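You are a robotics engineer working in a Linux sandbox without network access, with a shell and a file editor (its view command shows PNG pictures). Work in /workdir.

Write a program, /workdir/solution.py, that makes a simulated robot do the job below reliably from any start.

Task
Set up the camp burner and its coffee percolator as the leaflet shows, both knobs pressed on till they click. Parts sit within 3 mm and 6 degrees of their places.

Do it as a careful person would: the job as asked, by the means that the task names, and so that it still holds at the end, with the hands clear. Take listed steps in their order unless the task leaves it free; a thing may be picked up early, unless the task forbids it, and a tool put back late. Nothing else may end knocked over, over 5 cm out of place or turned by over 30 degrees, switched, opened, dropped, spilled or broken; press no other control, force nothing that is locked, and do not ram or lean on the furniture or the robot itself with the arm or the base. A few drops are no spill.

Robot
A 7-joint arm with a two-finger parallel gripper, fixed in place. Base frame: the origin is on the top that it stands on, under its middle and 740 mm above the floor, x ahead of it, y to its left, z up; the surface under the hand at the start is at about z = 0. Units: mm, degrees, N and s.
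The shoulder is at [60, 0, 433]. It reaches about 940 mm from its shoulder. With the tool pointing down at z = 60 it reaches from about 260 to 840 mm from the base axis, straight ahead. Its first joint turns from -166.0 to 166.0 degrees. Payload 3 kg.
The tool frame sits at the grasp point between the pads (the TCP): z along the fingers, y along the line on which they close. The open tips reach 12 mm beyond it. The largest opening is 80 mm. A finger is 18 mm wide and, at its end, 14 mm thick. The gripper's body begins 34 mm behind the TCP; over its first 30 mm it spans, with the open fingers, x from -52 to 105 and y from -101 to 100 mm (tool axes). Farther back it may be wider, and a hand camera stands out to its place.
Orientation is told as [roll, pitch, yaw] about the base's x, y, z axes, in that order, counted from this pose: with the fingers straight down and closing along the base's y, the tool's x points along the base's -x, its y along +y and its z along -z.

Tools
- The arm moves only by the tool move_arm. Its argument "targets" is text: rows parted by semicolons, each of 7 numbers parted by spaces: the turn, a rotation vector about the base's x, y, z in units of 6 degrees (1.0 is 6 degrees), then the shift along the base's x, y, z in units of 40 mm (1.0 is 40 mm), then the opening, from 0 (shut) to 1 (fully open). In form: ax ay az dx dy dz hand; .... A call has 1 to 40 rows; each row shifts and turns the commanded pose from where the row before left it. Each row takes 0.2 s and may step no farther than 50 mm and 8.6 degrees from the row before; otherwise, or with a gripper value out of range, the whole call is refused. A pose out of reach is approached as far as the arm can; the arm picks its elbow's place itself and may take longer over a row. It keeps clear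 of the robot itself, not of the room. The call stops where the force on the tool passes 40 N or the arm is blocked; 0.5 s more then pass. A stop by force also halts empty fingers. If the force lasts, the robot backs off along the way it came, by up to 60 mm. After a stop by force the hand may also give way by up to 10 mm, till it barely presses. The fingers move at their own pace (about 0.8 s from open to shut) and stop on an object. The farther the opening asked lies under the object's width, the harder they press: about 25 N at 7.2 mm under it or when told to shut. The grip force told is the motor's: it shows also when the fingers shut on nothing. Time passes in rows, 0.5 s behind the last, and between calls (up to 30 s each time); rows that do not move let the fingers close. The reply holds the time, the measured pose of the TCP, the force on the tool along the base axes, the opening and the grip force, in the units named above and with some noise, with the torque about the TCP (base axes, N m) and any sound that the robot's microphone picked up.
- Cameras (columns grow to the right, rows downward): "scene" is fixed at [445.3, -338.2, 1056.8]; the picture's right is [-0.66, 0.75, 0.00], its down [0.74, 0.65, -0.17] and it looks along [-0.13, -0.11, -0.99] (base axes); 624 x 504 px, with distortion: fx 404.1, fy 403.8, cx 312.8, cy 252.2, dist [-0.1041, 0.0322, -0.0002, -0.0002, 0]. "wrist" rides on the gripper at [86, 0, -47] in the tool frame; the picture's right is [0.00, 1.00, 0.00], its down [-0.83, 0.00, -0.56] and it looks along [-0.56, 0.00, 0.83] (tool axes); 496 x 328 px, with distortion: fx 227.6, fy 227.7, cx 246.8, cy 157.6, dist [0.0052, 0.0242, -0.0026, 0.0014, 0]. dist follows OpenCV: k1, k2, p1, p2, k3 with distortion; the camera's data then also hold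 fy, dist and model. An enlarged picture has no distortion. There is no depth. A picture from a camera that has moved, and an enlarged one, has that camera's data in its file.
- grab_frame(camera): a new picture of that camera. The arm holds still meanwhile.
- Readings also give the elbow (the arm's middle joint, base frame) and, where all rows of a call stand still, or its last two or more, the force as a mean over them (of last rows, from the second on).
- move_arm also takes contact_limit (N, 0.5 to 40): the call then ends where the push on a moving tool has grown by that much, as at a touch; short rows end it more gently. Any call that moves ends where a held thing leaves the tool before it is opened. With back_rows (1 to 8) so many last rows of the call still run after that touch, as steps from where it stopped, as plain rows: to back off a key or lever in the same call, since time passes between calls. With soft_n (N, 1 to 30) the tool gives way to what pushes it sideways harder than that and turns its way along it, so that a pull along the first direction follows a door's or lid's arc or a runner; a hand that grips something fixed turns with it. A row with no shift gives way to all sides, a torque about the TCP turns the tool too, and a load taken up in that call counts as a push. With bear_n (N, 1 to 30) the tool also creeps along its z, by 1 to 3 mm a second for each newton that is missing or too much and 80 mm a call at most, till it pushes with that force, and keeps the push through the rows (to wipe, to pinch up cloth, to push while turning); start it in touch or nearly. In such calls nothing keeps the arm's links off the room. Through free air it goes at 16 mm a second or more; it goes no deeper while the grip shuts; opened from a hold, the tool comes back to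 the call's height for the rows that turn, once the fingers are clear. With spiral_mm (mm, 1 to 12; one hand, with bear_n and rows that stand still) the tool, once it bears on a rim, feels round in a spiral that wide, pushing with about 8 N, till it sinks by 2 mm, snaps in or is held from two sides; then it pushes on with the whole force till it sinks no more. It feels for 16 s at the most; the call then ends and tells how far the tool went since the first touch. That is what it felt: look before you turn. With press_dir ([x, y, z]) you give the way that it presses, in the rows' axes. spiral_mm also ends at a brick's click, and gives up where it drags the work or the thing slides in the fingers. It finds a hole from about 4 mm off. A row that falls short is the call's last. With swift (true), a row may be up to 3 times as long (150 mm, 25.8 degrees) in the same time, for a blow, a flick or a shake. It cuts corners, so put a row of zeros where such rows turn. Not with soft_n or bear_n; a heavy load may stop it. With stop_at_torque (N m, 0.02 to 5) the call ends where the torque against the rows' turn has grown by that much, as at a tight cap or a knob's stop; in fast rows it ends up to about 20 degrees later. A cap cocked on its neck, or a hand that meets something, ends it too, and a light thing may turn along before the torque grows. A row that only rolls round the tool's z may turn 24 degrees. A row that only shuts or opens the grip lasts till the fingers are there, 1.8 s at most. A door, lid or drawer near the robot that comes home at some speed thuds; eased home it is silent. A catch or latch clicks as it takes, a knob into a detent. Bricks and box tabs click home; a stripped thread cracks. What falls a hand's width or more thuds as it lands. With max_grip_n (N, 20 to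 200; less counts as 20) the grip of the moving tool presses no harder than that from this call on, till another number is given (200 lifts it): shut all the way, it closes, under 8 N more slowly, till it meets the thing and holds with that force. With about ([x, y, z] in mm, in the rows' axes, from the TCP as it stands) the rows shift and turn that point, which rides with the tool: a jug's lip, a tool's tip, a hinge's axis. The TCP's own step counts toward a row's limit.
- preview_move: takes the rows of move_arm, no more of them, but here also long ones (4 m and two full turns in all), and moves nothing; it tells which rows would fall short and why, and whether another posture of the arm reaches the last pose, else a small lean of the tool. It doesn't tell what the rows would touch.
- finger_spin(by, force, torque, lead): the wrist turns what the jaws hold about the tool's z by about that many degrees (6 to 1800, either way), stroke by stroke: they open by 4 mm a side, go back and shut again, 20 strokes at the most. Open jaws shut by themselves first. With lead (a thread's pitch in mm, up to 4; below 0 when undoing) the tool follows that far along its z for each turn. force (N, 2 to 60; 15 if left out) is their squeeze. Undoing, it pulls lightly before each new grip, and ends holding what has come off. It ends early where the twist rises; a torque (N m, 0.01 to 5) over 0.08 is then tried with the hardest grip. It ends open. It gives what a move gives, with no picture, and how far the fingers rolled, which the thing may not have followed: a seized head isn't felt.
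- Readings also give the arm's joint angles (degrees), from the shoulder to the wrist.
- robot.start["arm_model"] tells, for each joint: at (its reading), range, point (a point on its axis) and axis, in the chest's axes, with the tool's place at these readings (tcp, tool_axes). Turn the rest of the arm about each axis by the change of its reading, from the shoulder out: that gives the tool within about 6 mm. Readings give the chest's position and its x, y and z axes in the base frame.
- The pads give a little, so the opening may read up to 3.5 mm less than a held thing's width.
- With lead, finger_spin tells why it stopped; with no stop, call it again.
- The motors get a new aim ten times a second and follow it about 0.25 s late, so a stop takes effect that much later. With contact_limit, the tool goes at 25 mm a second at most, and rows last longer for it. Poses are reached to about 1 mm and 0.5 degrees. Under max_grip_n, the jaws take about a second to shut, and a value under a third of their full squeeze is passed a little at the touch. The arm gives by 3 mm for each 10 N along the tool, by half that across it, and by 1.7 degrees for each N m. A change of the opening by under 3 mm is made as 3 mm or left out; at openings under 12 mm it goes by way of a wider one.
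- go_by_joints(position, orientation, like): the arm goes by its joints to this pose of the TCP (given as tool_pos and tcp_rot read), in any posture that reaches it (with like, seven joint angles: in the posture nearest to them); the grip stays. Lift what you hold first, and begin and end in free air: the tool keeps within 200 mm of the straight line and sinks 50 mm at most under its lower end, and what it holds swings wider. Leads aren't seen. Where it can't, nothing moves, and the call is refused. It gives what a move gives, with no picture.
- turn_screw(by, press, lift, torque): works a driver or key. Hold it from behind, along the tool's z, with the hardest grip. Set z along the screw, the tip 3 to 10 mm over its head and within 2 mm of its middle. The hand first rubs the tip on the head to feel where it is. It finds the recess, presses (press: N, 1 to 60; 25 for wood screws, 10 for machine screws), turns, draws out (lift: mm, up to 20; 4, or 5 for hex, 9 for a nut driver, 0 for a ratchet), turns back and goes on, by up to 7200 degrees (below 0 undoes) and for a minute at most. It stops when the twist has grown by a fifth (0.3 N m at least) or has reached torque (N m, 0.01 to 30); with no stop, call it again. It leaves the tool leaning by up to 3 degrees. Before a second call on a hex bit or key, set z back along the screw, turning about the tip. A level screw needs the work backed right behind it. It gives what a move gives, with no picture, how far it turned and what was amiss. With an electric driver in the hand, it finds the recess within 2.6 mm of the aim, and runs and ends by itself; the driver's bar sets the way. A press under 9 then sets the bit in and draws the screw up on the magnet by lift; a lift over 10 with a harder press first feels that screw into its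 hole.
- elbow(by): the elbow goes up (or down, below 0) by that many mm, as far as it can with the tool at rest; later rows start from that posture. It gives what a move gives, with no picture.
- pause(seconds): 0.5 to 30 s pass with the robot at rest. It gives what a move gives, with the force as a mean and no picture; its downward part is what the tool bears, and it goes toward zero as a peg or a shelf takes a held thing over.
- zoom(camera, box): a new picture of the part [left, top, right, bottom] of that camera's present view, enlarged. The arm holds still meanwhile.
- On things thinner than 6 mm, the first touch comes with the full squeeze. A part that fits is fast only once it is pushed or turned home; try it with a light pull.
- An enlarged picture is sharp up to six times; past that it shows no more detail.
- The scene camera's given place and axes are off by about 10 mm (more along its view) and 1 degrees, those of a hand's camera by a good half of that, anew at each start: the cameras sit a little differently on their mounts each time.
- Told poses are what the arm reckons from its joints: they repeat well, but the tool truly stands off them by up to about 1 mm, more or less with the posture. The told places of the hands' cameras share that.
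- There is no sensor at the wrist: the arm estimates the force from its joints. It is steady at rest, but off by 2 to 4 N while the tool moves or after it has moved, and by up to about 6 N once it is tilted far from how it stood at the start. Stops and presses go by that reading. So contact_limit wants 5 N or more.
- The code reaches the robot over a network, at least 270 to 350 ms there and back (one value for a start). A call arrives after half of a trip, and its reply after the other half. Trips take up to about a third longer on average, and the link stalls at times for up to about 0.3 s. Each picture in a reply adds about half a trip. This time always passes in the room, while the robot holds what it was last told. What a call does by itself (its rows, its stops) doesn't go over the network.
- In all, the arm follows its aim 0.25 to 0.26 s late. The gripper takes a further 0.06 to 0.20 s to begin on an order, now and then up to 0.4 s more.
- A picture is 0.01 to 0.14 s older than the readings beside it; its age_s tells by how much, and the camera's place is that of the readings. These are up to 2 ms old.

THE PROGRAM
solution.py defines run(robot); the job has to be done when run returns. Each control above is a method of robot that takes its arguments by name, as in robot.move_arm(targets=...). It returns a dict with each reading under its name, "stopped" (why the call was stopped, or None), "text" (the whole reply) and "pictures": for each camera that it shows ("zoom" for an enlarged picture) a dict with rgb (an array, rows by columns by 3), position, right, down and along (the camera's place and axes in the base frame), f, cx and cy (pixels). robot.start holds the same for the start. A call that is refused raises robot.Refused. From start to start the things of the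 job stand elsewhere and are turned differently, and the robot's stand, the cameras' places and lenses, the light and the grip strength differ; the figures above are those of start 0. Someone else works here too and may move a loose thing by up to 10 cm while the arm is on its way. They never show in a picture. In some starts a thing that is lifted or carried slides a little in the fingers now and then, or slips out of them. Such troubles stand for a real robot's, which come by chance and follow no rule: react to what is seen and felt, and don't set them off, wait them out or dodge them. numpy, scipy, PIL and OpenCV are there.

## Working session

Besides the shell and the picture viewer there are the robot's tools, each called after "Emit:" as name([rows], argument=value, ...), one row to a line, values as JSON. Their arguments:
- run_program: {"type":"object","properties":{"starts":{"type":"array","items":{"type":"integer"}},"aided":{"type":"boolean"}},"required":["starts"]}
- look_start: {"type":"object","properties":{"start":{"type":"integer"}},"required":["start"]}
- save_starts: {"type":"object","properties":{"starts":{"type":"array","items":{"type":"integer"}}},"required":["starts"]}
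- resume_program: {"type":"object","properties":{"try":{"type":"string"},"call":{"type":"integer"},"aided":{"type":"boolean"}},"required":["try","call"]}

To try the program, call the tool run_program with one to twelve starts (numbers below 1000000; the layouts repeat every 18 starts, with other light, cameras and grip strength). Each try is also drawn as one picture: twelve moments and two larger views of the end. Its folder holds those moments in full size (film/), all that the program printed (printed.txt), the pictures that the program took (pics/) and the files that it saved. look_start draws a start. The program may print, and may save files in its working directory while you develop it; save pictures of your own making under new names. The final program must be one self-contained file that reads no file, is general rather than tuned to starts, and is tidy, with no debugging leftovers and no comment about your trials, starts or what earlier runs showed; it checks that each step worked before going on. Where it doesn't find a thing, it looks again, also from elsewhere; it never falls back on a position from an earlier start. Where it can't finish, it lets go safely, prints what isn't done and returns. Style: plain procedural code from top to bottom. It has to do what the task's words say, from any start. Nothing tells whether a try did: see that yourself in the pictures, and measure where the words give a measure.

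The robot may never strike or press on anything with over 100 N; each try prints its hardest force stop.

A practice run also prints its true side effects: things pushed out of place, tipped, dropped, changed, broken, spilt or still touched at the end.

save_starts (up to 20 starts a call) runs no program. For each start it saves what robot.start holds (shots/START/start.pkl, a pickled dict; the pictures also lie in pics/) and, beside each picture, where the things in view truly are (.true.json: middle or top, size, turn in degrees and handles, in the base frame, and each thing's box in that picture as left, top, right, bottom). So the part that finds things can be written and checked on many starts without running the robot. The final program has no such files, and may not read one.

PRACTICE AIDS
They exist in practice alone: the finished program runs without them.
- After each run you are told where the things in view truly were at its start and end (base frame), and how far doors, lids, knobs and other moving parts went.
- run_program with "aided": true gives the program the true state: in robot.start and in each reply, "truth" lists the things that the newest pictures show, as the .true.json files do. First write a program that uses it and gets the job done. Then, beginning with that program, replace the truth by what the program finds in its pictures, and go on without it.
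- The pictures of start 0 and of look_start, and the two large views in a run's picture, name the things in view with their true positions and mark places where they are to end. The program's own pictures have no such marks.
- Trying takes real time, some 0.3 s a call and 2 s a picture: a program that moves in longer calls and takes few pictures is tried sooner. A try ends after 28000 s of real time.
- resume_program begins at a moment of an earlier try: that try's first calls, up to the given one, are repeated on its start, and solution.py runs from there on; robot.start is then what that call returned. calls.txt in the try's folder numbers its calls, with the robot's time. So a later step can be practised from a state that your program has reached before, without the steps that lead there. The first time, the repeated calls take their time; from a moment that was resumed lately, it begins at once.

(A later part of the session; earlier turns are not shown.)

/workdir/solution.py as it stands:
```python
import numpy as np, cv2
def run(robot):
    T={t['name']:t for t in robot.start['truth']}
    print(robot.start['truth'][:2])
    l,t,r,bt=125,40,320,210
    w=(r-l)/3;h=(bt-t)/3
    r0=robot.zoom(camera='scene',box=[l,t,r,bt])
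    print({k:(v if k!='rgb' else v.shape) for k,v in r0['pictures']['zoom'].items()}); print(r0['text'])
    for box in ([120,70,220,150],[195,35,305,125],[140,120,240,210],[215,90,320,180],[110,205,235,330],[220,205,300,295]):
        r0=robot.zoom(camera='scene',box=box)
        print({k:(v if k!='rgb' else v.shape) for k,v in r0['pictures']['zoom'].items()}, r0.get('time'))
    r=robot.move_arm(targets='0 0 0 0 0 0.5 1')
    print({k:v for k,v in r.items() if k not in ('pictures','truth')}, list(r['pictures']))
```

Emit:
run_program(starts=[7], aided=true)

```text
start 7: the program ran to its end; ended at 4 s after 8 calls; force stops 0; side effects: none; picture: runs/004_start7/film.png
truly, at the start (base frame, mm): camp burner middle [483.0, -184.0, 24.0], turned 133.0 degrees; burner head middle [701.0, -440.0, 21.0], turned 61.0 degrees; burner cap middle [671.0, -169.0, 13.0], turned 121.0 degrees; pot support middle [688.0, -243.0, 35.0], turned 135.0 degrees; pot support middle [652.0, -278.0, 35.0], turned 135.0 degrees; pot support middle [616.0, -313.0, 35.0], turned 135.0 degrees; coffee pot middle [313.0, -102.0, 68.0], turned 165.0 degrees; pump stem middle [550.0, -314.0, 68.0], turned 136.0 degrees; coffee basket middle [262.0, 42.0, 27.0], turned 135.0 degrees; spreader plate middle [344.0, 165.0, 13.0], turned 57.0 degrees; pot lid middle [426.0, -9.0, 19.0], turned 135.0 degrees; gas knob middle [618.0, -437.0, 16.0], turned -37.0 degrees; lid knob middle [834.0, -325.0, 18.0], turned -112.0 degrees; coffee pot board middle [331.0, -20.0, 4.0], turned 135.0 degrees
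truly, at the end (base frame, mm): camp burner middle [483.0, -184.0, 24.0], turned 133.0 degrees; burner head middle [701.0, -440.0, 21.0], turned 61.0 degrees; burner cap middle [671.0, -169.0, 13.0], turned 121.0 degrees; pot support middle [688.0, -243.0, 35.0], turned 135.0 degrees; pot support middle [652.0, -278.0, 35.0], turned 135.0 degrees; pot support middle [616.0, -313.0, 35.0], turned 135.0 degrees; coffee pot middle [313.0, -102.0, 68.0], turned 165.0 degrees; pump stem middle [550.0, -314.0, 68.0], turned 136.0 degrees; coffee basket middle [262.0, 42.0, 27.0], turned 135.0 degrees; spreader plate middle [344.0, 165.0, 13.0], turned 57.0 degrees; pot lid middle [426.0, -9.0, 19.0], turned 135.0 degrees; gas knob middle [618.0, -437.0, 16.0], turned -37.0 degrees; lid knob middle [834.0, -325.0, 18.0], turned -112.0 degrees; coffee pot board middle [331.0, -20.0, 4.0], turned 135.0 degrees
 times; it has an f, cx and cy of its own
{'position': array([ 819.9,  177.9, 1420.1]), 'right': array([-0.5605,  0.8281,  0.    ]), 'down': array([ 0.7804,  0.5282, -0.3346]), 'along': array([-0.2771, -0.1875, -0.9424]), 'f': 3631.3, 'cx': 1187.6, 'cy': 1123.4, 'age_s': 0.094, 'rgb': (503, 624, 3)} None
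{'position': array([ 819.9,  177.9, 1420.1]), 'right': array([-0.5605,  0.8281,  0.    ]), 'down': array([ 0.7804,  0.5282, -0.3346]), 'along': array([-0.2771, -0.1875, -0.9424]), 'f': 3242.8, 'cx': 656.1, 'cy': 1192.6, 'age_s': 0.076, 'rgb': (503, 624, 3)} None
{'position': array([ 819.9,  177.9, 1420.1]), 'right': array([-0.5605,  0.8281,  0.    ]), 'down': array([ 0.7804,  0.5282, -0.3346]), 'along': array([-0.2771, -0.1875, -0.9424]), 'f': 3296.1, 'cx': 992.0, 'cy': 734.9, 'age_s': 0.084, 'rgb': (503, 624, 3)} None
{'position': array([ 819.9,  177.9, 1420.1]), 'right': array([-0.5605,  0.8281,  0.    ]), 'down': array([ 0.7804,  0.5282, -0.3346]), 'along': array([-0.2771, -0.1875, -0.9424]), 'f': 3302.2, 'cx': 563.2, 'cy': 900.6, 'age_s': 0.102, 'rgb': (503, 624, 3)} None
{'position': array([ 819.9,  177.9, 1420.1]), 'right': array([-0.5605,  0.8281,  0.    ]), 'down': array([ 0.7804,  0.5282, -0.3346]), 'along': array([-0.2771, -0.1875, -0.9424]), 'f': 2385.5, 'cx': 874.3, 'cy': 189.7, 'age_s': 0.097, 'rgb': (503, 624, 3)} None
{'position': array([ 819.9,  177.9, 1420.1]), 'right': array([-0.5605,  0.8281,  0.    ]), 'down': array([ 0.7804,  0.5282, -0.3346]), 'along': array([-0.2771, -0.1875, -0.9424]), 'f': 3348.1, 'cx': 606.8, 'cy': 263.5, 'age_s': 0.099, 'rgb': (503, 624, 3)} None
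{'stopped': None, 'text': "time: 4.1\ntool_pos: [481.6, 61.2, 318.2]\ntcp_rot: [0.0, -0.1, -0.1]\nft_force: [1.0, -1.4, 0.5]\nft_torque: [0.11, -0.02, -0.13]\ngripper_width: 80.0\ngrasp_force: 0.1\njoint angles: [5.8, -10.7, 2.5, 149.4, 0.7, 41.3, 7.8]\nelbow: [82.1, 6.1, 759.0]\njoints allow a turn about the tool's z of: [110.0, -220.0]\nchest position: [0.0, 0.1, 432.9]\nchest axes: [[1.0, 0.0, 0.0], [0.0, 1.0, 0.0], [0.0, 0.0, 1.0]]", 'time': 4.1, 'tool_pos': [481.6, 61.2, 318.2], 'tcp_rot': [0.0, -0.1, -0.1], 'ft_force': [1.0, -1.4, 0.5], 'ft_torque': [0.11, -0.02, -0.13], 'gripper_width': 80.0, 'grasp_force': 0.1, 'joint angles': [5.8, -10.7, 2.5, 149.4, 0.7, 41.3, 7.8], 'elbow': [82.1, 6.1, 759.0], "joints allow a turn about the tool's z of": [110.0, -220.0], 'chest position': [0.0, 0.1, 432.9], 'chest axes': [[1.0, 0.0, 0.0], [0.0, 1.0, 0.0], [0.0, 0.0, 1.0]]} []
```

```bash
cd /workdir; ls -R runs/004_start7; cat runs/004_start7/calls.txt; python3 -c "
import cv2,glob,numpy as np
f=sorted(glob.glob('runs/004_start7/pics/*zoom*.png'));print(f)
I=[cv2.imread(x) for x in f]; print([i.shape for i in I])
I=[cv2.resize(i,(624,503)) for i in I]
cv2.imwrite('tmp/a.png',np.vstack([np.hstack(I[1:3]),np.hstack(I[3:5])]))
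cv2.imwrite('tmp/b.png',np.hstack(I[5:7]))
"
```

```text
runs/004_start7:
calls.txt
film
film.png
pics
printed.txt
solution.py

runs/004_start7/film:
00_0s.png
01_0s.png
02_0s.png
03_0s.png
04_0s.png
05_0s.png
06_4s.png
07_4s.png
08_4s.png
09_4s.png
10_4s.png
11_4s.png

runs/004_start7/pics:
000_scene.json
000_scene.png
000_wrist.json
000_wrist.png
001_zoom.json
001_zoom.png
002_zoom.json
002_zoom.png
003_zoom.json
003_zoom.png
004_zoom.json
004_zoom.png
005_zoom.json
005_zoom.png
006_zoom.json
006_zoom.png
007_zoom.json
007_zoom.png
1 0.2 s zoom
2 0.7 s zoom
3 1.1 s zoom
4 1.6 s zoom
5 2.0 s zoom
6 2.5 s zoom
7 3.0 s zoom
8 4.1 s move_arm
['runs/004_start7/pics/001_zoom.png', 'runs/004_start7/pics/002_zoom.png', 'runs/004_start7/pics/003_zoom.png', 'runs/004_start7/pics/004_zoom.png', 'runs/004_start7/pics/005_zoom.png', 'runs/004_start7/pics/006_zoom.png', 'runs/004_start7/pics/007_zoom.png']
[(503, 624, 3), (503, 624, 3), (503, 624, 3), (503, 624, 3), (503, 624, 3), (503, 624, 3), (503, 624, 3)]
```

View /workdir/tmp/a.png

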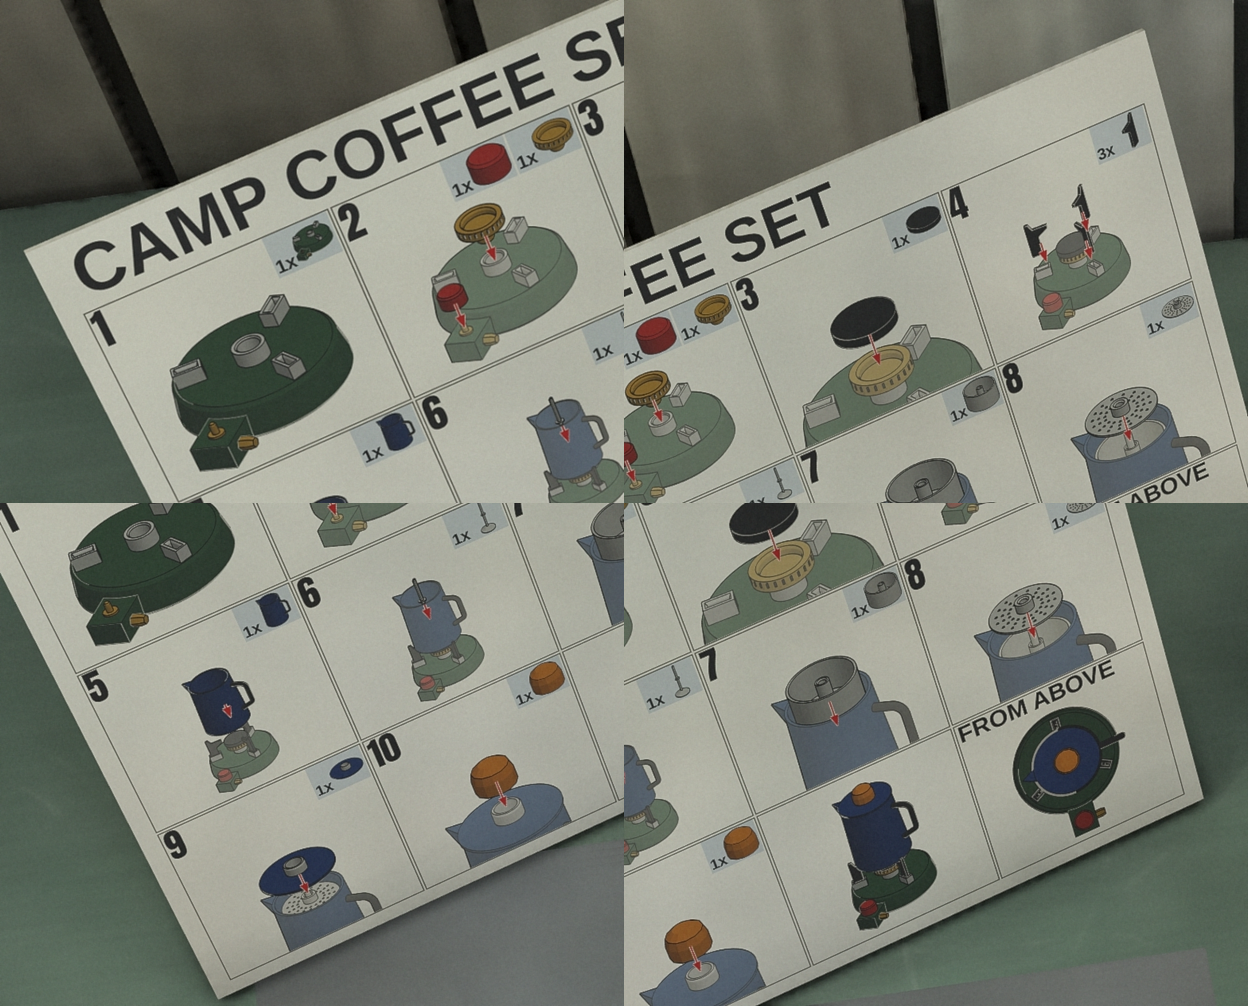

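View /workdir/tmp/b.png

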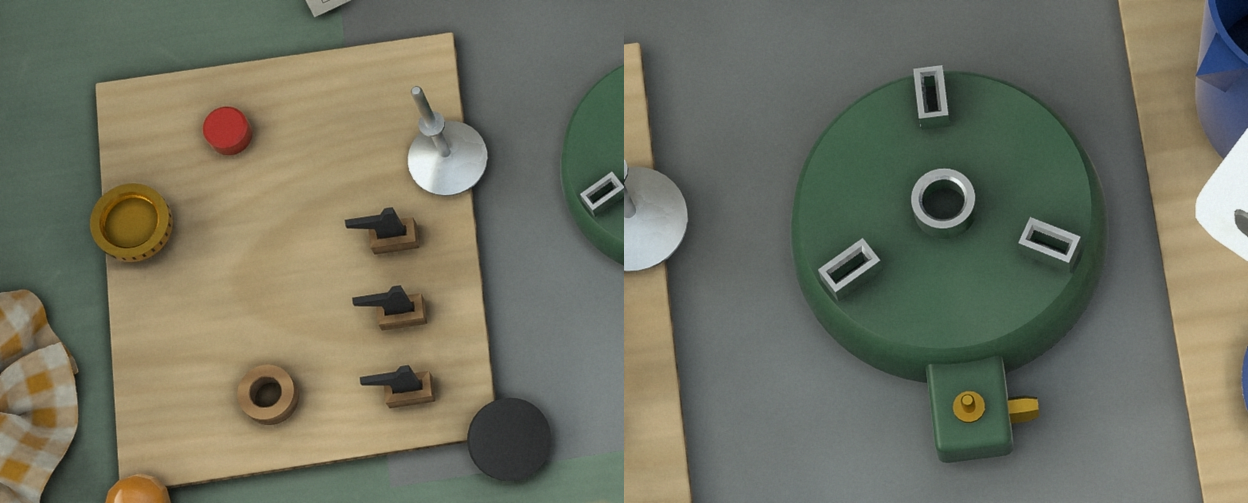

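```bash
cd /workdir; mkdir -p dev; cat > dev/base0.py <<'E'
import numpy as np, cv2, pickle
from scipy.spatial.transform import Rotation as Rot
R0=np.diag([-1.,1,-1])
CAMP=np.array([86.,0,-47]); CAMR=np.array([[0,1,0],[-0.8256,0,-0.5642],[-0.5642,0,0.8256]]).T
class S: pass
def rv(v): return Rot.from_rotvec(np.radians(v)).as_matrix()
def take(r):
    if 'tool_pos' in r:
        S.p=np.array(r['tool_pos']); S.R=Rot.from_euler('xyz',r['tcp_rot'],degrees=True).as_matrix()@R0; S.last=r
    return r
def rows(p,R,g,step=45,astep=8,p0=None,Rs=None):
    p0=S.p if p0 is None else p0; Rs=S.R if Rs is None else Rs
    d=np.array(p)-p0; a=np.degrees(Rot.from_matrix(R@Rs.T).as_rotvec())
    n=int(max(1,np.ceil(np.linalg.norm(d)/step),np.ceil(np.linalg.norm(a)/astep)))
    return ['%.5f %.5f %.5f %.5f %.5f %.5f %.4f'%(*(a/n/6),*(d/n/40),g)]*n
def go(p,R=None,g=None,step=45,astep=8,**kw):
    R=S.R if R is None else R
    if g is not None: S.g=g
    r=take(S.robot.move_arm(targets=';'.join(rows(p,R,S.g,step,astep)),**kw))
    print('go',np.round(p,1),'err',np.round(S.p-p,1),np.round(np.degrees(Rot.from_matrix(R@S.R.T).as_rotvec()),1),r['stopped'],'F',r['ft_force'],'w',r['gripper_width'],r['grasp_force'],'q',r['joint angles'],'t',r['time'])
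    return r
def tool(yaw,pitch=0): return rv([0,0,yaw])@rv([0,pitch,0])@R0
def cam_pose(P,dist,yaw,pitch):
    R=tool(yaw,pitch); c=np.array(P)-dist*(R@CAMR[:,2]); return c-R@CAMP,R
def proj(pic,P):
    d=np.array(P)-pic['position']; z=d@pic['along']
    return np.array([pic['cx']+pic['f']*(d@pic['right'])/z,pic['cy']+pic['f']*(d@pic['down'])/z]),z
def zoom_at(P,rad,name):
    W=S.robot.start['pictures']['wrist']; C=S.R@CAMR
    pic=dict(position=S.p+S.R@CAMP,right=C[:,0],down=C[:,1],along=C[:,2],f=W['f'],cx=W['cx'],cy=W['cy'])
    uv,z=proj(pic,P); h=max(rad*W['f']/z,27.4); w=h*496/328
    r=S.robot.zoom(camera='wrist',box=[int(max(0,uv[0]-w)),int(max(0,uv[1]-h)),int(min(496,uv[0]+w)),int(min(328,uv[1]+h))])
    z=r['pictures']['zoom']; S.log.append(dict(name=name,pic=z,p=S.p,R=S.R,truth=r.get('truth')))
    return z
def init(robot):
    S.robot=robot; S.g=1; S.log=[]; take(robot.start)
def dump(): pickle.dump(S.log,open('log.pkl','wb'))
E
cat > dev/exp1.py <<'E'
def run(robot):
    init(robot)
    T={t['name']:np.array(t['centre']) for t in robot.start['truth']}
    go(S.p+[0,0,80])
    go([250,-450,350],tool(-90))
    r=robot.grab_frame(camera='wrist'); print(r['text']); print(list(r))
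    r=robot.zoom(camera='wrist',box=[60,220,180,320]); print(r['text'])
    r=robot.zoom(camera='wrist',box=[320,220,440,320])
    B=T['camp burner']
    views=[('camp burner',B+[0,0,10],90,220,-90,34),('camp burner',B+[0,0,10],80,260,-180,0),('camp burner',B+[0,0,10],80,300,-180,-20),
      ('camp burner',B+[85,7,10],25,230,-180,0),
      ('pot support',[228,-645,35],35,230,-180,0),('pot support',[228,-645,35],35,300,-180,-20),('pot support',[228,-645,35],35,230,-90,34),
      ('burner head',T['burner head'],35,230,-180,0),('burner head',T['burner head'],35,300,-180,-20),('burner head',T['burner head'],35,230,-90,34),
      ('pump stem',T['pump stem'],70,330,-180,-15),('lid knob',T['lid knob'],30,330,-180,-15),
      ('burner cap',T['burner cap'],30,330,-150,-15),('gas knob',T['gas knob'],30,300,-150,-15),
      ('coffee pot',T['coffee pot'],90,330,-180,-15),('coffee pot',T['coffee pot'],70,280,-90,34),
      ('pot lid',T['pot lid'],50,300,-180,-15),('pot lid',T['pot lid'],50,230,-90,34),
      ('spreader plate',T['spreader plate'],40,300,-180,-15),('spreader plate',T['spreader plate'],40,230,-90,34),
      ('coffee basket',T['coffee basket'],45,300,-180,-15),('coffee basket',T['coffee basket'],45,300,-120,10),
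    ]
    for n,P,rad,dist,yaw,pitch in views:
        p,R=cam_pose(P,dist,yaw,pitch)
        if p[2]<150: p[2]=150
        go(p,R)
        zoom_at(P,rad,n)
    dump()
E
cat dev/base0.py dev/exp1.py > solution.py
```

```text
(no output)
```

Emit:
run_program(starts=[3], aided=true)

```text
start 3: the program ran to its end; ended at 74 s after 49 calls; force stops 0; side effects: none; picture: runs/005_start3/film.png
truly, at the start (base frame, mm): camp burner middle [142.0, -489.0, 24.0], turned 95.0 degrees; burner head middle [269.0, -722.0, 23.0], turned 90.0 degrees; burner cap middle [139.0, -809.0, 16.0], turned 72.0 degrees; pot support middle [278.0, -645.0, 35.0], turned 90.0 degrees; pot support middle [228.0, -645.0, 35.0], turned 90.0 degrees; pot support middle [178.0, -645.0, 35.0], turned 90.0 degrees; coffee pot middle [116.0, -297.0, 68.0], turned 118.0 degrees; pump stem middle [93.0, -638.0, 68.0], turned 90.0 degrees; coffee basket middle [187.0, -163.0, 27.0], turned 88.0 degrees; spreader plate middle [283.0, -199.0, 14.0], turned 88.0 degrees; pot lid middle [292.0, -329.0, 19.0], turned 124.0 degrees; gas knob middle [228.0, -806.0, 16.0], turned 59.0 degrees; lid knob middle [73.0, -701.0, 21.0], turned 134.0 degrees; percolator leaflet middle [-139.0, -576.0, 133.0], turned 80.0 degrees; coffee pot board middle [188.0, -255.0, 4.0], turned 88.0 degrees; burner board middle [178.0, -703.0, 12.0], turned 90.0 degrees
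truly, at the end (base frame, mm): camp burner middle [142.0, -489.0, 24.0], turned 95.0 degrees; burner head middle [269.0, -722.0, 23.0], turned 90.0 degrees; burner cap middle [139.0, -809.0, 16.0], turned 72.0 degrees; pot support middle [278.0, -645.0, 35.0], turned 90.0 degrees; pot support middle [228.0, -645.0, 35.0], turned 90.0 degrees; pot support middle [178.0, -645.0, 35.0], turned 90.0 degrees; coffee pot middle [116.0, -297.0, 68.0], turned 118.0 degrees; pump stem middle [93.0, -638.0, 68.0], turned 90.0 degrees; coffee basket middle [187.0, -163.0, 27.0], turned 88.0 degrees; spreader plate middle [283.0, -199.0, 14.0], turned 88.0 degrees; pot lid middle [292.0, -329.0, 19.0], turned 124.0 degrees; gas knob middle [228.0, -806.0, 16.0], turned 59.0 degrees; lid knob middle [73.0, -701.0, 21.0], turned 134.0 degrees; coffee pot board middle [188.0, -255.0, 4.0], turned 88.0 degrees
[ 228.  -688.6  177.9] err [21.5  8.   3. ] [ 6.6 -6.3 12.9] None F [-0.7, -0.2, -1.6] w 79.9 0.1 q [-75.1, 80.0, -7.1, 22.7, 14.0, 103.8, 26.7] t 26.6
go [ 312.8 -722.   165.9] err [-0.3  0.5  0.4] [-0.1  0.1  0.5] None F [-1.3, 0.1, -0.4] w 79.9 0.0 q [-56.2, 62.1, -23.1, 64.5, 24.3, 58.0, 99.5] t 30.1
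go [ 415.9 -722.   183.1] err [-40.2   1.3  -7.1] [-0.1  8.1 -0.2] None F [-1.3, -0.7, -1.0] w 79.9 0.0 q [-57.0, 80.7, -25.4, 26.4, 14.7, 80.2, 113.8] t 32.8
go [ 269.  -765.6  165.9] err [90.  39.4  8.8] [ 30.7 -30.3  71.6] None F [-0.4, -0.1, -1.1] w 79.9 0.1 q [-61.4, 80.7, -19.7, 24.9, 14.5, 81.1, 97.7] t 35.7
go [ 248.1 -638.   259.8] err [-0.3  1.2 -0.1] [0.2 0.3 0. ] None F [-0.5, -0.3, -1.7] w 79.9 0.1 q [-39.5, 40.0, -37.0, 95.9, 10.8, 55.7, 103.1] t 38.4
go [ 228.1 -701.   212.8] err [ 0.5 -0.4  0.4] [-0.5 -0.4 -0.1] None F [0.2, 0.2, -1.6] w 79.9 0.1 q [-49.5, 54.2, -33.5, 77.3, 14.1, 60.0, 100.2] t 40.2
go [ 273.3 -731.4  207.8] err [ 0.2  0.  -0.2] [-0.1  0.2 -0. ] None F [0.3, 0.3, -1.4] w 79.9 0.1 q [-52.2, 56.7, -27.6, 72.0, 10.2, 52.9, 76.2] t 42.6
go [ 342.6 -739.8  188.3] err [-0.7 -1.1 -0.1] [-0.   0.   0.2] None F [-0.7, 0.0, 0.0] w 79.9 0.1 q [-52.5, 67.3, -26.3, 53.5, 10.5, 61.2, 82.1] t 44.4
go [ 271.1 -297.   259.8] err [0.3 1.6 0.2] [ 0.3  0.4 -0.4] None F [-0.9, -1.5, -1.9] w 79.9 0.1 q [59.5, 28.3, -103.7, 155.7, 23.6, 44.3, 112.5] t 48.3
go [ 116.  -340.3  260.9] err [-0.8 -0.8 -0. ] [ 0.3 -0.2 -0.2] None F [-0.6, -0.2, -2.2] w 79.9 0.1 q [50.4, -3.3, -133.2, 142.0, 1.7, 69.2, 6.7] t 52.3
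go [ 424.4 -329.   191.3] err [-69.2  -3.   16.2] [ -8.7   8.5 -19.1] None F [-0.1, 0.2, -0.8] w 79.9 0.1 q [115.2, -10.9, -163.8, 142.2, -8.9, 36.1, 118.9] t 56.4
go [ 292.  -372.6  161.9] err [-0.4 -0.2 -0.9] [-0.2  0.2 -0.1] None F [-0.3, -0.5, -2.1] w 79.9 0.1 q [75.4, -34.3, -139.7, 125.8, -7.9, 58.9, 32.4] t 59.8
go [ 415.4 -199.   186.3] err [-34.9 -47.8  -5.3] [-11.   11.2 -23. ] None F [-0.2, -0.9, -1.2] w 79.9 0.1 q [124.7, -10.5, -163.8, 149.6, -1.7, 28.6, 118.3] t 63.3
go [ 283.  -242.6  156.9] err [ 0.2  0.2 -0.5] [ 0.1 -0.2  0.1] None F [0.0, -1.2, -3.1] w 79.9 0.1 q [77.6, -20.2, -136.5, 149.3, 5.5, 45.0, 28.2] t 66.7
go [ 319.4 -163.   199.3] err [ 0.1 -0.2  0.1] [ 0.1 -0.1  0.1] None F [-0.2, 0.0, -1.9] w 79.9 0.0 q [73.0, 37.0, -87.6, 160.9, 47.6, 45.8, 118.8] t 70.9
go [ 210.6 -122.2  239.1] err [ 52.9 -19.5 -18.6] [  6.3 -10.9  28.1] None F [0.3, -0.2, -0.6] w 79.9 0.1 q [89.3, 72.5, -94.1, 173.7, 80.5, 75.3, 65.4] t 73.6
```

```bash
cd /workdir; ls runs/005_start3 runs/005_start3/pics | head -20; head -c 2500 runs/005_start3/printed.txt; cat > mont.py <<'E'
import sys,cv2,numpy as np
def mont(I,cols,out,size=None):
    size=size or (max(i.shape[1] for i in I),max(i.shape[0] for i in I))
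    J=[]
    for i in I:
        s=min(size[0]/i.shape[1],size[1]/i.shape[0]); i=cv2.resize(i,None,fx=s,fy=s,interpolation=cv2.INTER_AREA if s<1 else cv2.INTER_CUBIC) if s!=1 else i
        c=np.zeros((size[1],size[0],3),np.uint8); c[:min(size[1],i.shape[0]),:min(size[0],i.shape[1])]=i[:size[1],:size[0]]; J.append(c)
    while len(J)%cols: J.append(J[0]*0)
    cv2.imwrite(out,np.vstack([np.hstack(J[k:k+cols]) for k in range(0,len(J),cols)]))
if __name__=='__main__':
    I=[]
    for f in sys.argv[3:]:
        i=cv2.imread(f); cv2.putText(i,f.split('/')[-1][:-4],(3,12),0,0.45,(0,255,255),1); I.append(i)
    mont(I,int(sys.argv[2]),sys.argv[1])
E
python3 mont.py tmp/a.png 3 $(ls runs/005_start3/pics/*.png | sed -n 3,14p);  python3 mont.py tmp/b.png 3 $(ls runs/005_start3/pics/*.png | sed -n 15,30p)
```

```text
runs/005_start3:
calls.txt
film
film.png
log.pkl
pics
printed.txt
solution.py

runs/005_start3/pics:
000_scene.json
000_scene.png
000_wrist.json
000_wrist.png
003_wrist.json
003_wrist.png
004_zoom.json
004_zoom.png
006_zoom.json
006_zoom.png
go [  32.6 -429.9  349.1] err [-0.3  0.3  0.8] [0.1 0.  0. ] None F [-1.7, -0.2, -2.0] w 79.9 0.0 q [-91.8, -13.6, -1.9, 146.8, -0.6, 46.7, -93.2] t 1.1
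go [ 250 -450  350] err [-0.6 -0.2 -0.5] [-0.1  0.   0.2] None F [-0.4, -0.3, -0.9] w 79.9 0.1 q [-85.0, -4.1, 17.8, 136.2, 1.7, 47.8, 21.7] t 4.6
taken
['stopped', 'text', 'taken', 'truth', 'pictures']
3.26 times; it has an f, cx and cy of its own
go [ 142.  -532.7  166.9] err [ 1.2 -0.   0.1] [-0.   0.3 -0.3] None F [-0.3, -0.5, -3.2] w 79.9 0.1 q [-94.9, 40.8, 14.0, 99.1, -4.3, 74.9, 10.6] t 9.1
go [ 202.7 -489.   201.7] err [-0.3  0.1 -0.1] [0.  0.  0.2] None F [0.2, -1.4, -0.5] w 79.9 0.0 q [-71.5, 16.9, -2.1, 135.6, 1.4, 27.4, 105.5] t 13.8
go [ 288.9 -489.   194.1] err [-0.7 -0.1 -0.1] [ 0.1 -0.2  0.1] None F [-0.6, -0.3, -1.7] w 79.9 0.1 q [-21.5, 32.1, -39.5, 121.9, 3.8, 43.3, 118.7] t 15.9
go [ 270.8 -482.   176.9] err [0.3 0.1 0.1] [-0.1  0.2 -0.3] None F [-0.9, -2.3, -0.8] w 79.9 0.1 q [-35.3, 25.9, -28.6, 130.7, 26.4, 28.8, 94.7] t 17.9
go [ 271.8 -645.   177.9] err [ 0.2 -0.5  0.1] [-0.2 -0.1  0.1] None F [0.3, -0.6, 0.3] w 79.9 0.1 q [-48.2, 46.1, -27.3, 94.6, 27.2, 46.2, 92.5] t 20.2
go [ 374.9 -645.   195.1] err [-0.4  0.5 -0.5] [ 0.3 -0.4 -0. ] None F [-1.7, 0.2, -2.3] w 79.9 0.1 q [-36.5, 59.3, -35.2, 71.6, 13.3, 66.2, 114.3] t 22.4
go [ 228.  -688.6  177.9] err [21.5  8.   3. ] [ 6.6 -6.3 12.9] None F [-0.7, -0.2, -1.6] w 79.9 0.1 q [-75.1, 80.0, -7.1, 22.7, 14.0, 103.8, 26.7] t 26.6
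go [ 312.8 -722.   165.9] err [-0.3  0.5  0.4] [-0.1  0.1  0.5] None F [-1.3, 0.1, -0.4] w 79.9 0.0 q [-56.2, 62.1, -23.1, 64.5, 24.3, 58.0, 99.5] t 30.1
go [ 415.9 -722.   183.1] err [-40.2   1.3  -7.1] [-0.1  8.1 -0.2] None F [-1.3, -0.7, -1.0] w 79.9 0.0 q [-57.0, 80.7, -25.4, 26.4, 14.7, 80.2, 113.8] t 32.8
go [ 269.  -765.6  165.9] err [90.  39.4  8.8] [ 30.7 -30.3  71.6] None F [-0.4, -0.1, -1.1] w 79.9 0.1 q [-61.4, 80.7, -19.7, 24.9, 14.5, 81.1, 97.7] t 35.7
go [ 248.1 -638.   259.8] err [-0.3  1.2 -0.1] [0.2 0.3 0. ] None F [-0.5, -0.3, -1.7] w 79.9 0.1 q [-39.5, 40.0, -37.0, 95.9, 10.8, 55.7, 103.1] t 38.4
go [ 228.1 -701.   212.8] err [ 0.5 -0.4  0.4] [-0.5 -0.4 -0.1] None F [0.2, 0.2, -1.6] w 79.9 0.1 q [-49.5, 54.2, -33.5, 77.3, 14.1, 60.0, 100.2] t 40.2
go [ 273.3 -731.4  207.8] err [ 0.2  0.  -0.2] [-0.1  0.2 -0. ] None F [0.3, 0.3, -1.4] w 79.9 0.1 q [-52.2, 56.7, -27.6, 72.0, 10.2, 52.9, 76.2] t 42.6
go [ 342.6 -739.8  188.3] err [-0.7 -1.1 -0.1] [-0.   0.   0.2] None F [-0.7, 0.0, 0.0] w 7
```

View /workdir/tmp/a.png

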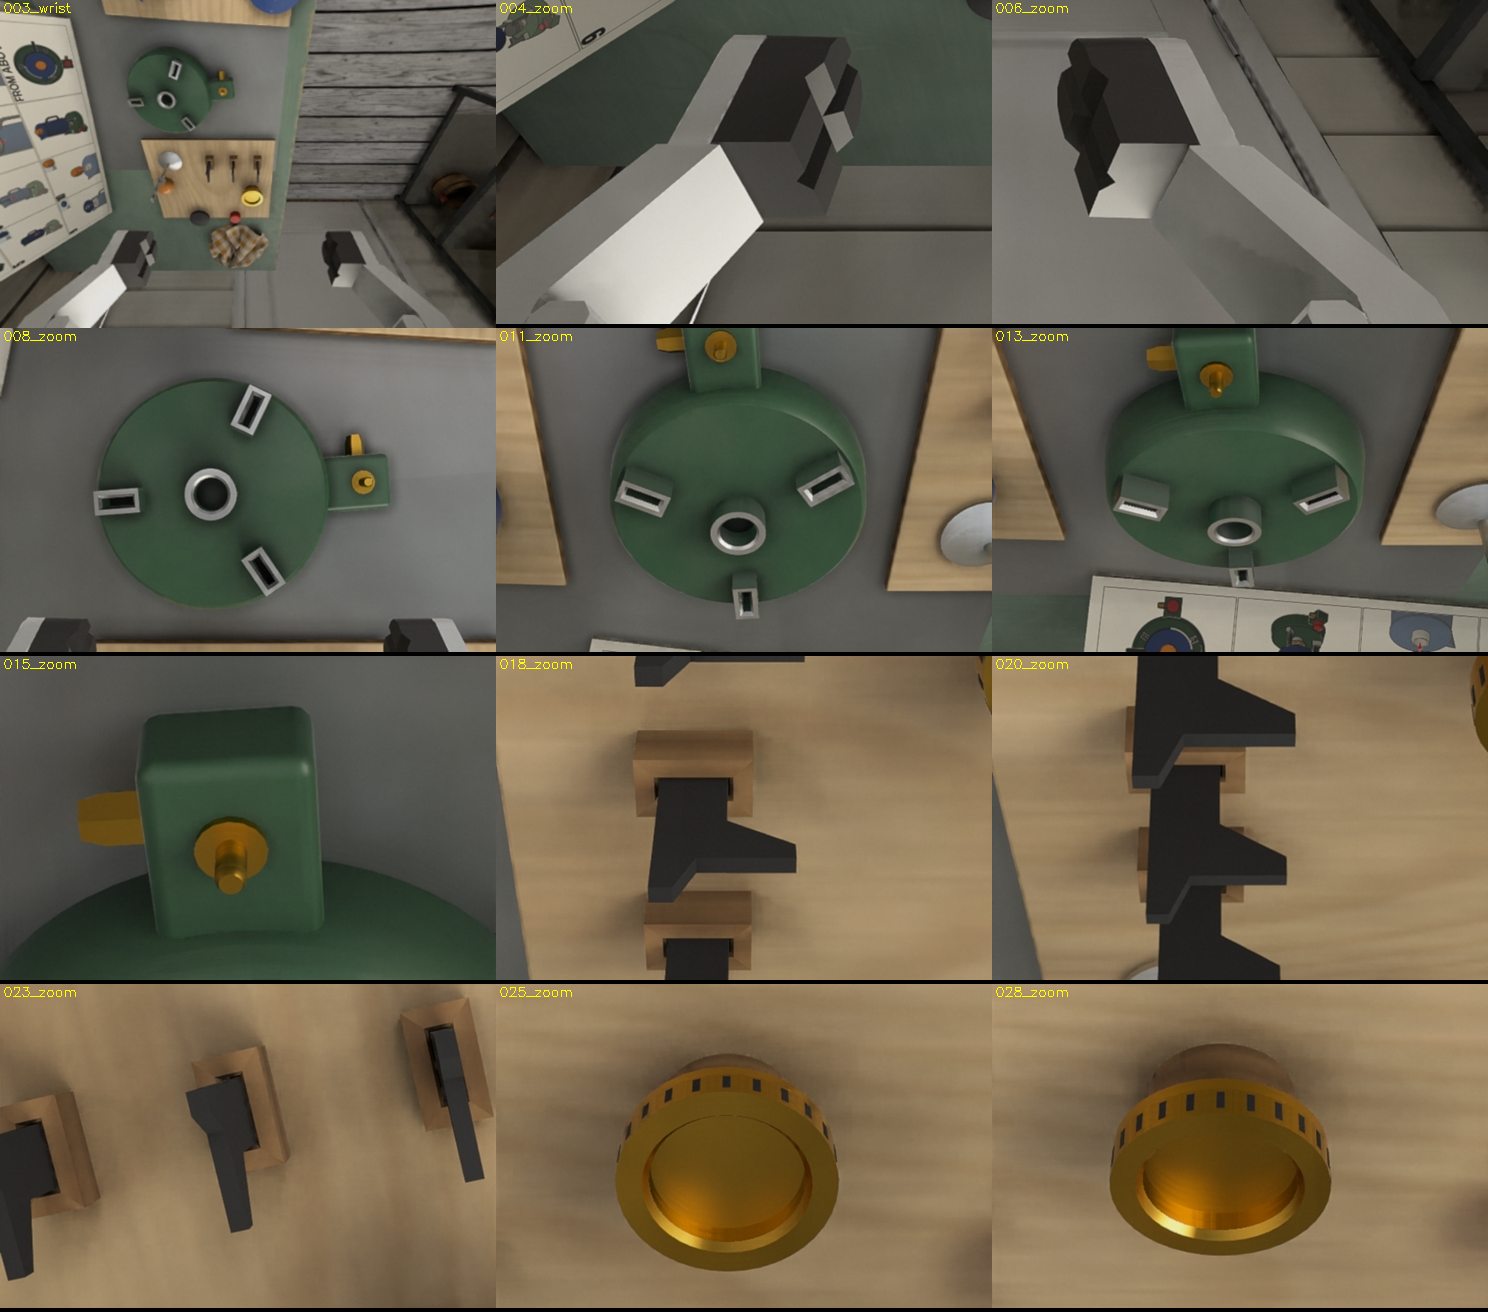

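View /workdir/tmp/b.png

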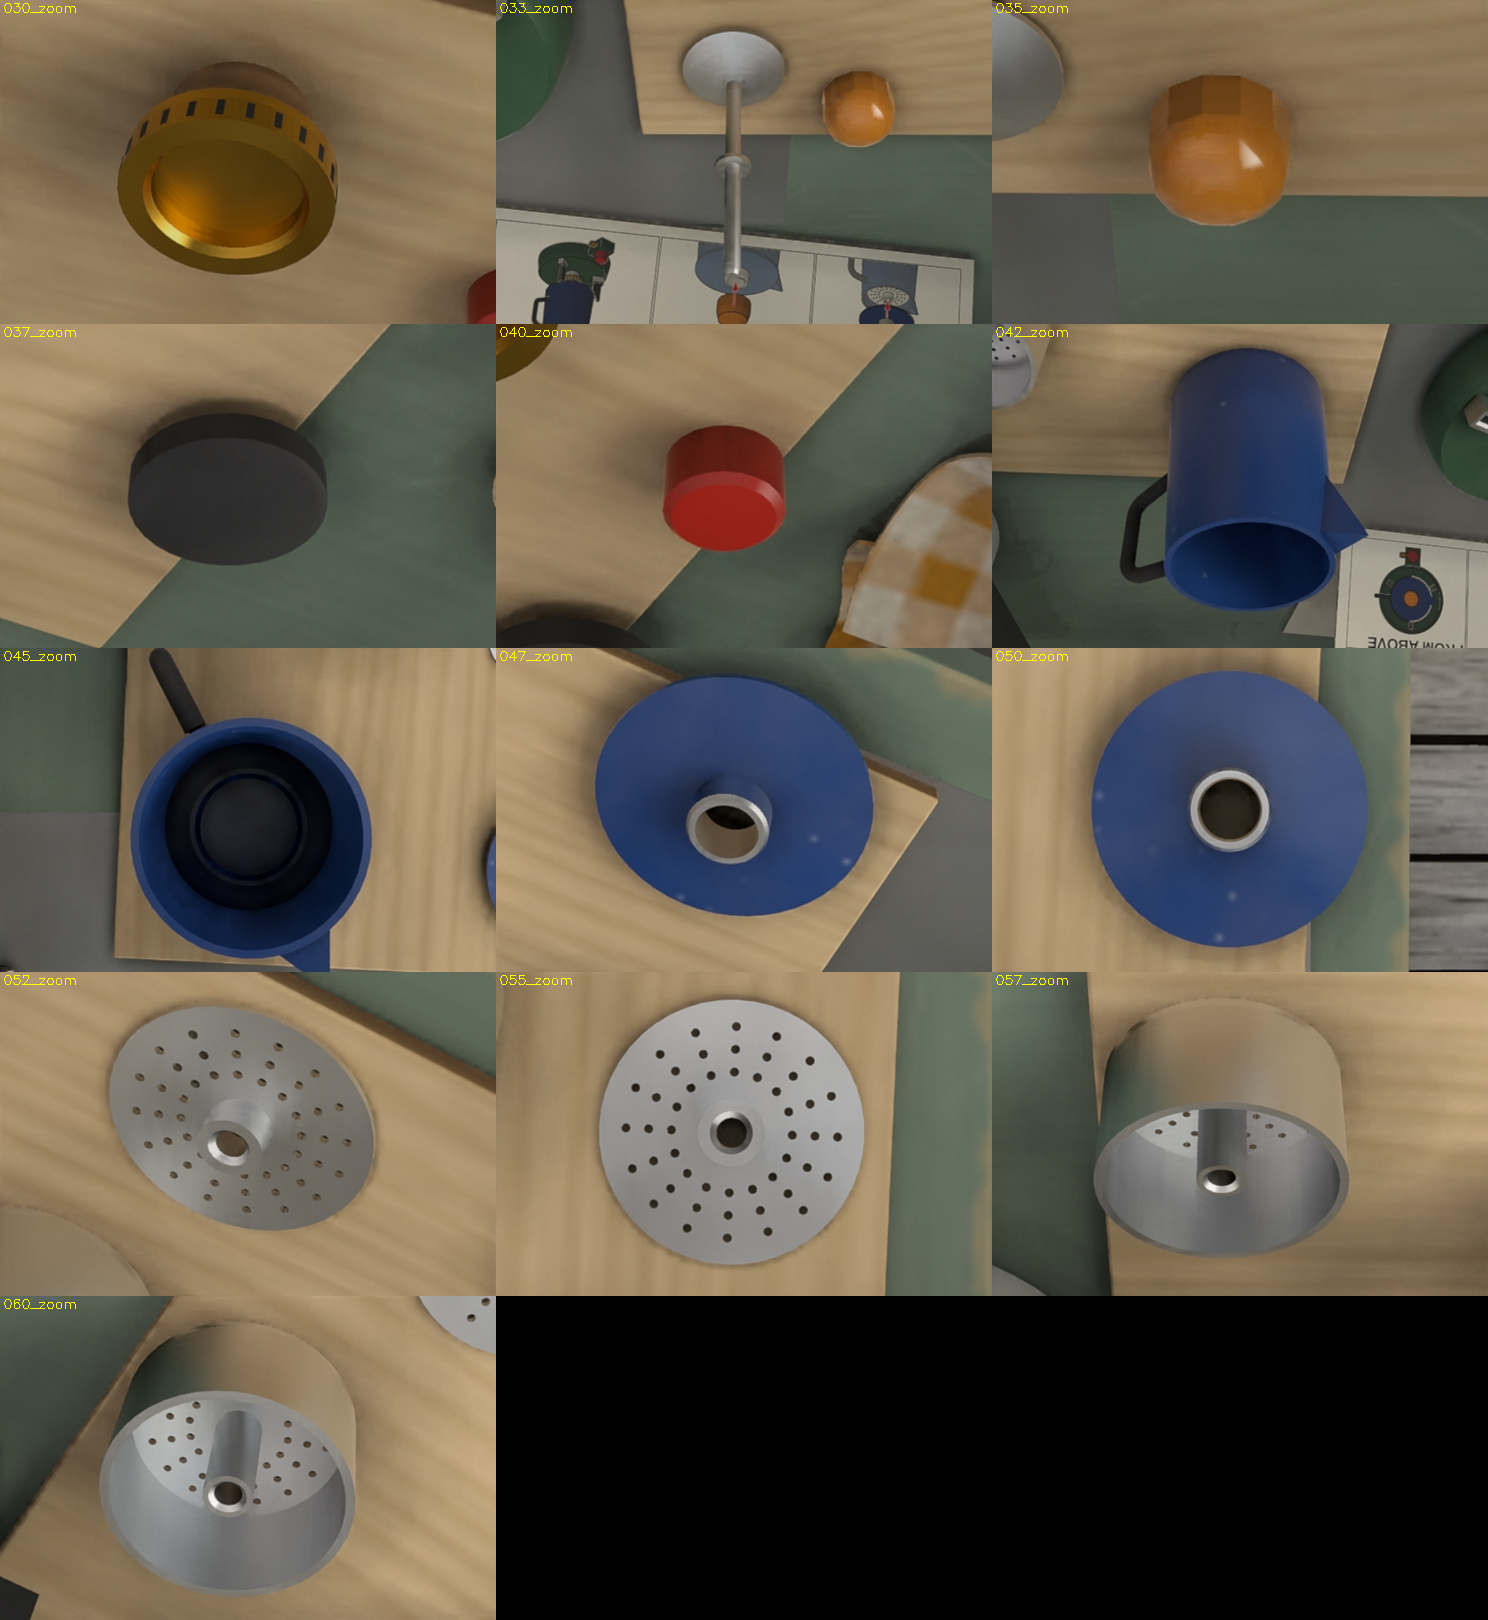

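```bash
cd /workdir; cat > dev/exp2.py <<'E'
def zs(P,rad,name):
    sc=S.robot.start['pictures']['scene']; uv,z=proj(sc,P); h=max(rad*sc['f']/z,42); w=h*624/504
    r=S.robot.zoom(camera='scene',box=[int(max(0,uv[0]-w)),int(max(0,uv[1]-h)),int(min(624,uv[0]+w)),int(min(504,uv[1]+h))])
    S.log.append(dict(name=name,pic=r['pictures']['zoom'],p=S.p,R=S.R))
def run(robot):
    init(robot)
    sc=robot.start['pictures']['scene']
    P=sc['position']+sc['along']*520
    print(P)
    go(S.p+[0,0,80])
    P=np.array([400,-150,400.])
    d=P-sc['position']; d/=np.linalg.norm(d); az=np.degrees(np.arctan2(d[1],d[0])); el=np.degrees(np.arcsin(-d[2])); print(az,el)
    # tool z perpendicular to view direction
    Rb=tool(az,el)
    for k,roll in enumerate([0,45,90,180]):
        R=Rb@rv([0,0,roll if k<3 else 135]) 
        R=Rb@rv([0,0,-roll])
        go(P,R,g=1)
        zs(P-R[:,2]*70,170,'hand'); zs(P-R[:,2]*10,70,'fing')
        if k==1: zs(P+R[:,1]*40,20,'pad'); zs(P-R[:,1]*40,20,'pad')
        if k==0:
            go(P,R,g=0); zs(P-R[:,2]*10,40,'shut')
            robot.grab_frame(camera='wrist'); robot.zoom(camera='wrist',box=[190,225,300,300])
    dump()
E
cat dev/base0.py dev/exp2.py > solution.py
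```

```text
(no output)
```

Emit:
run_program(starts=[10], aided=true)

```text
start 10: the program ran to its end; ended at 21 s after 19 calls; force stops 0; side effects: none; picture: runs/006_start10/film.png
truly, at the start (base frame, mm): camp burner middle [189.0, -497.0, 24.0], turned 91.0 degrees; burner head middle [341.0, -737.0, 22.0], turned 147.0 degrees; burner cap middle [197.0, -732.0, 16.0], turned -72.0 degrees; pot support middle [320.0, -662.0, 35.0], turned 87.0 degrees; pot support middle [270.0, -659.0, 35.0], turned 87.0 degrees; pot support middle [220.0, -657.0, 35.0], turned 87.0 degrees; coffee pot middle [128.0, -293.0, 68.0], turned 112.0 degrees; pump stem middle [136.0, -645.0, 68.0], turned 87.0 degrees; coffee basket middle [212.0, -166.0, 27.0], turned 82.0 degrees; spreader plate middle [340.0, -165.0, 14.0], turned -7.0 degrees; pot lid middle [300.0, -334.0, 19.0], turned -152.0 degrees; gas knob middle [180.0, -808.0, 16.0], turned -146.0 degrees; lid knob middle [117.0, -761.0, 21.0], turned -141.0 degrees; coffee pot board middle [204.0, -258.0, 4.0], turned 82.0 degrees; percolator leaflet middle [-124.0, -480.0, 133.0], turned 103.0 degrees; burner board middle [217.0, -714.0, 12.0], turned 87.0 degrees
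truly, at the end (base frame, mm): camp burner middle [189.0, -497.0, 24.0], turned 91.0 degrees; pot support middle [320.0, -662.0, 35.0], turned 87.0 degrees; pot support middle [270.0, -659.0, 35.0], turned 87.0 degrees; coffee pot middle [128.0, -293.0, 68.0], turned 112.0 degrees; pump stem middle [136.0, -645.0, 68.0], turned 87.0 degrees; coffee basket middle [212.0, -166.0, 27.0], turned 82.0 degrees; spreader plate middle [340.0, -165.0, 14.0], turned -7.0 degrees; pot lid middle [300.0, -334.0, 19.0], turned -152.0 degrees
[ 345.564 -114.26   383.796]
go [ 185.3 -427.1  407.6] err [-0.3  0.5  0.1] [ 0.1 -0.   0.1] None F [1.1, -1.4, -1.2] w 80.1 0.0 q [-72.6, -16.1, -1.0, 139.8, -0.4, 56.3, -73.3] t 1.1
-94.98642917881158 40.5881567091654
go [ 400. -150.  400.] err [ 0.4  0.1 -0.4] [ 0.1 -0.2  0.1] None F [-1.6, -2.8, -0.2] w 80.1 0.0 q [-64.2, -16.0, 23.1, 140.3, 36.9, 84.9, 38.1] t 4.5
go [ 400. -150.  400.] err [-0.7  0.3  0.4] [-0.   0.1 -0. ] None F [-0.5, -2.2, 0.1] w 0.0 20.3 q [-64.2, -16.2, 22.9, 140.5, 36.9, 85.0, 37.7] t 7.1
go [ 400. -150.  400.] err [ 0.2 -0.7 -0.4] [-0.2  0.2 -0.4] None F [1.1, -1.8, -1.9] w 79.8 0.0 q [-61.0, -15.4, 19.9, 140.3, 36.2, 84.6, -7.0] t 10.8
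go [ 400. -150.  400.] err [ 0.7 -0.1  0.3] [-0.1  0.1  0.1] None F [0.5, -2.6, -1.2] w 79.8 0.0 q [-55.8, -15.3, 15.0, 140.6, 35.5, 83.7, -50.6] t 15.3
go [ 400. -150.  400.] err [-0.7 -0.2  0. ] [-0.2  0.2  0.1] None F [1.0, -0.7, 0.0] w 79.8 0.1 q [-48.2, -15.1, 7.6, 141.0, 34.2, 82.7, -139.6] t 19.6
```

```bash
cd /workdir; python3 mont.py tmp/a.png 3 $(ls runs/006_start10/pics/*.png | sed -n '3,8p;9,14p')
```

```text
(no output)
```

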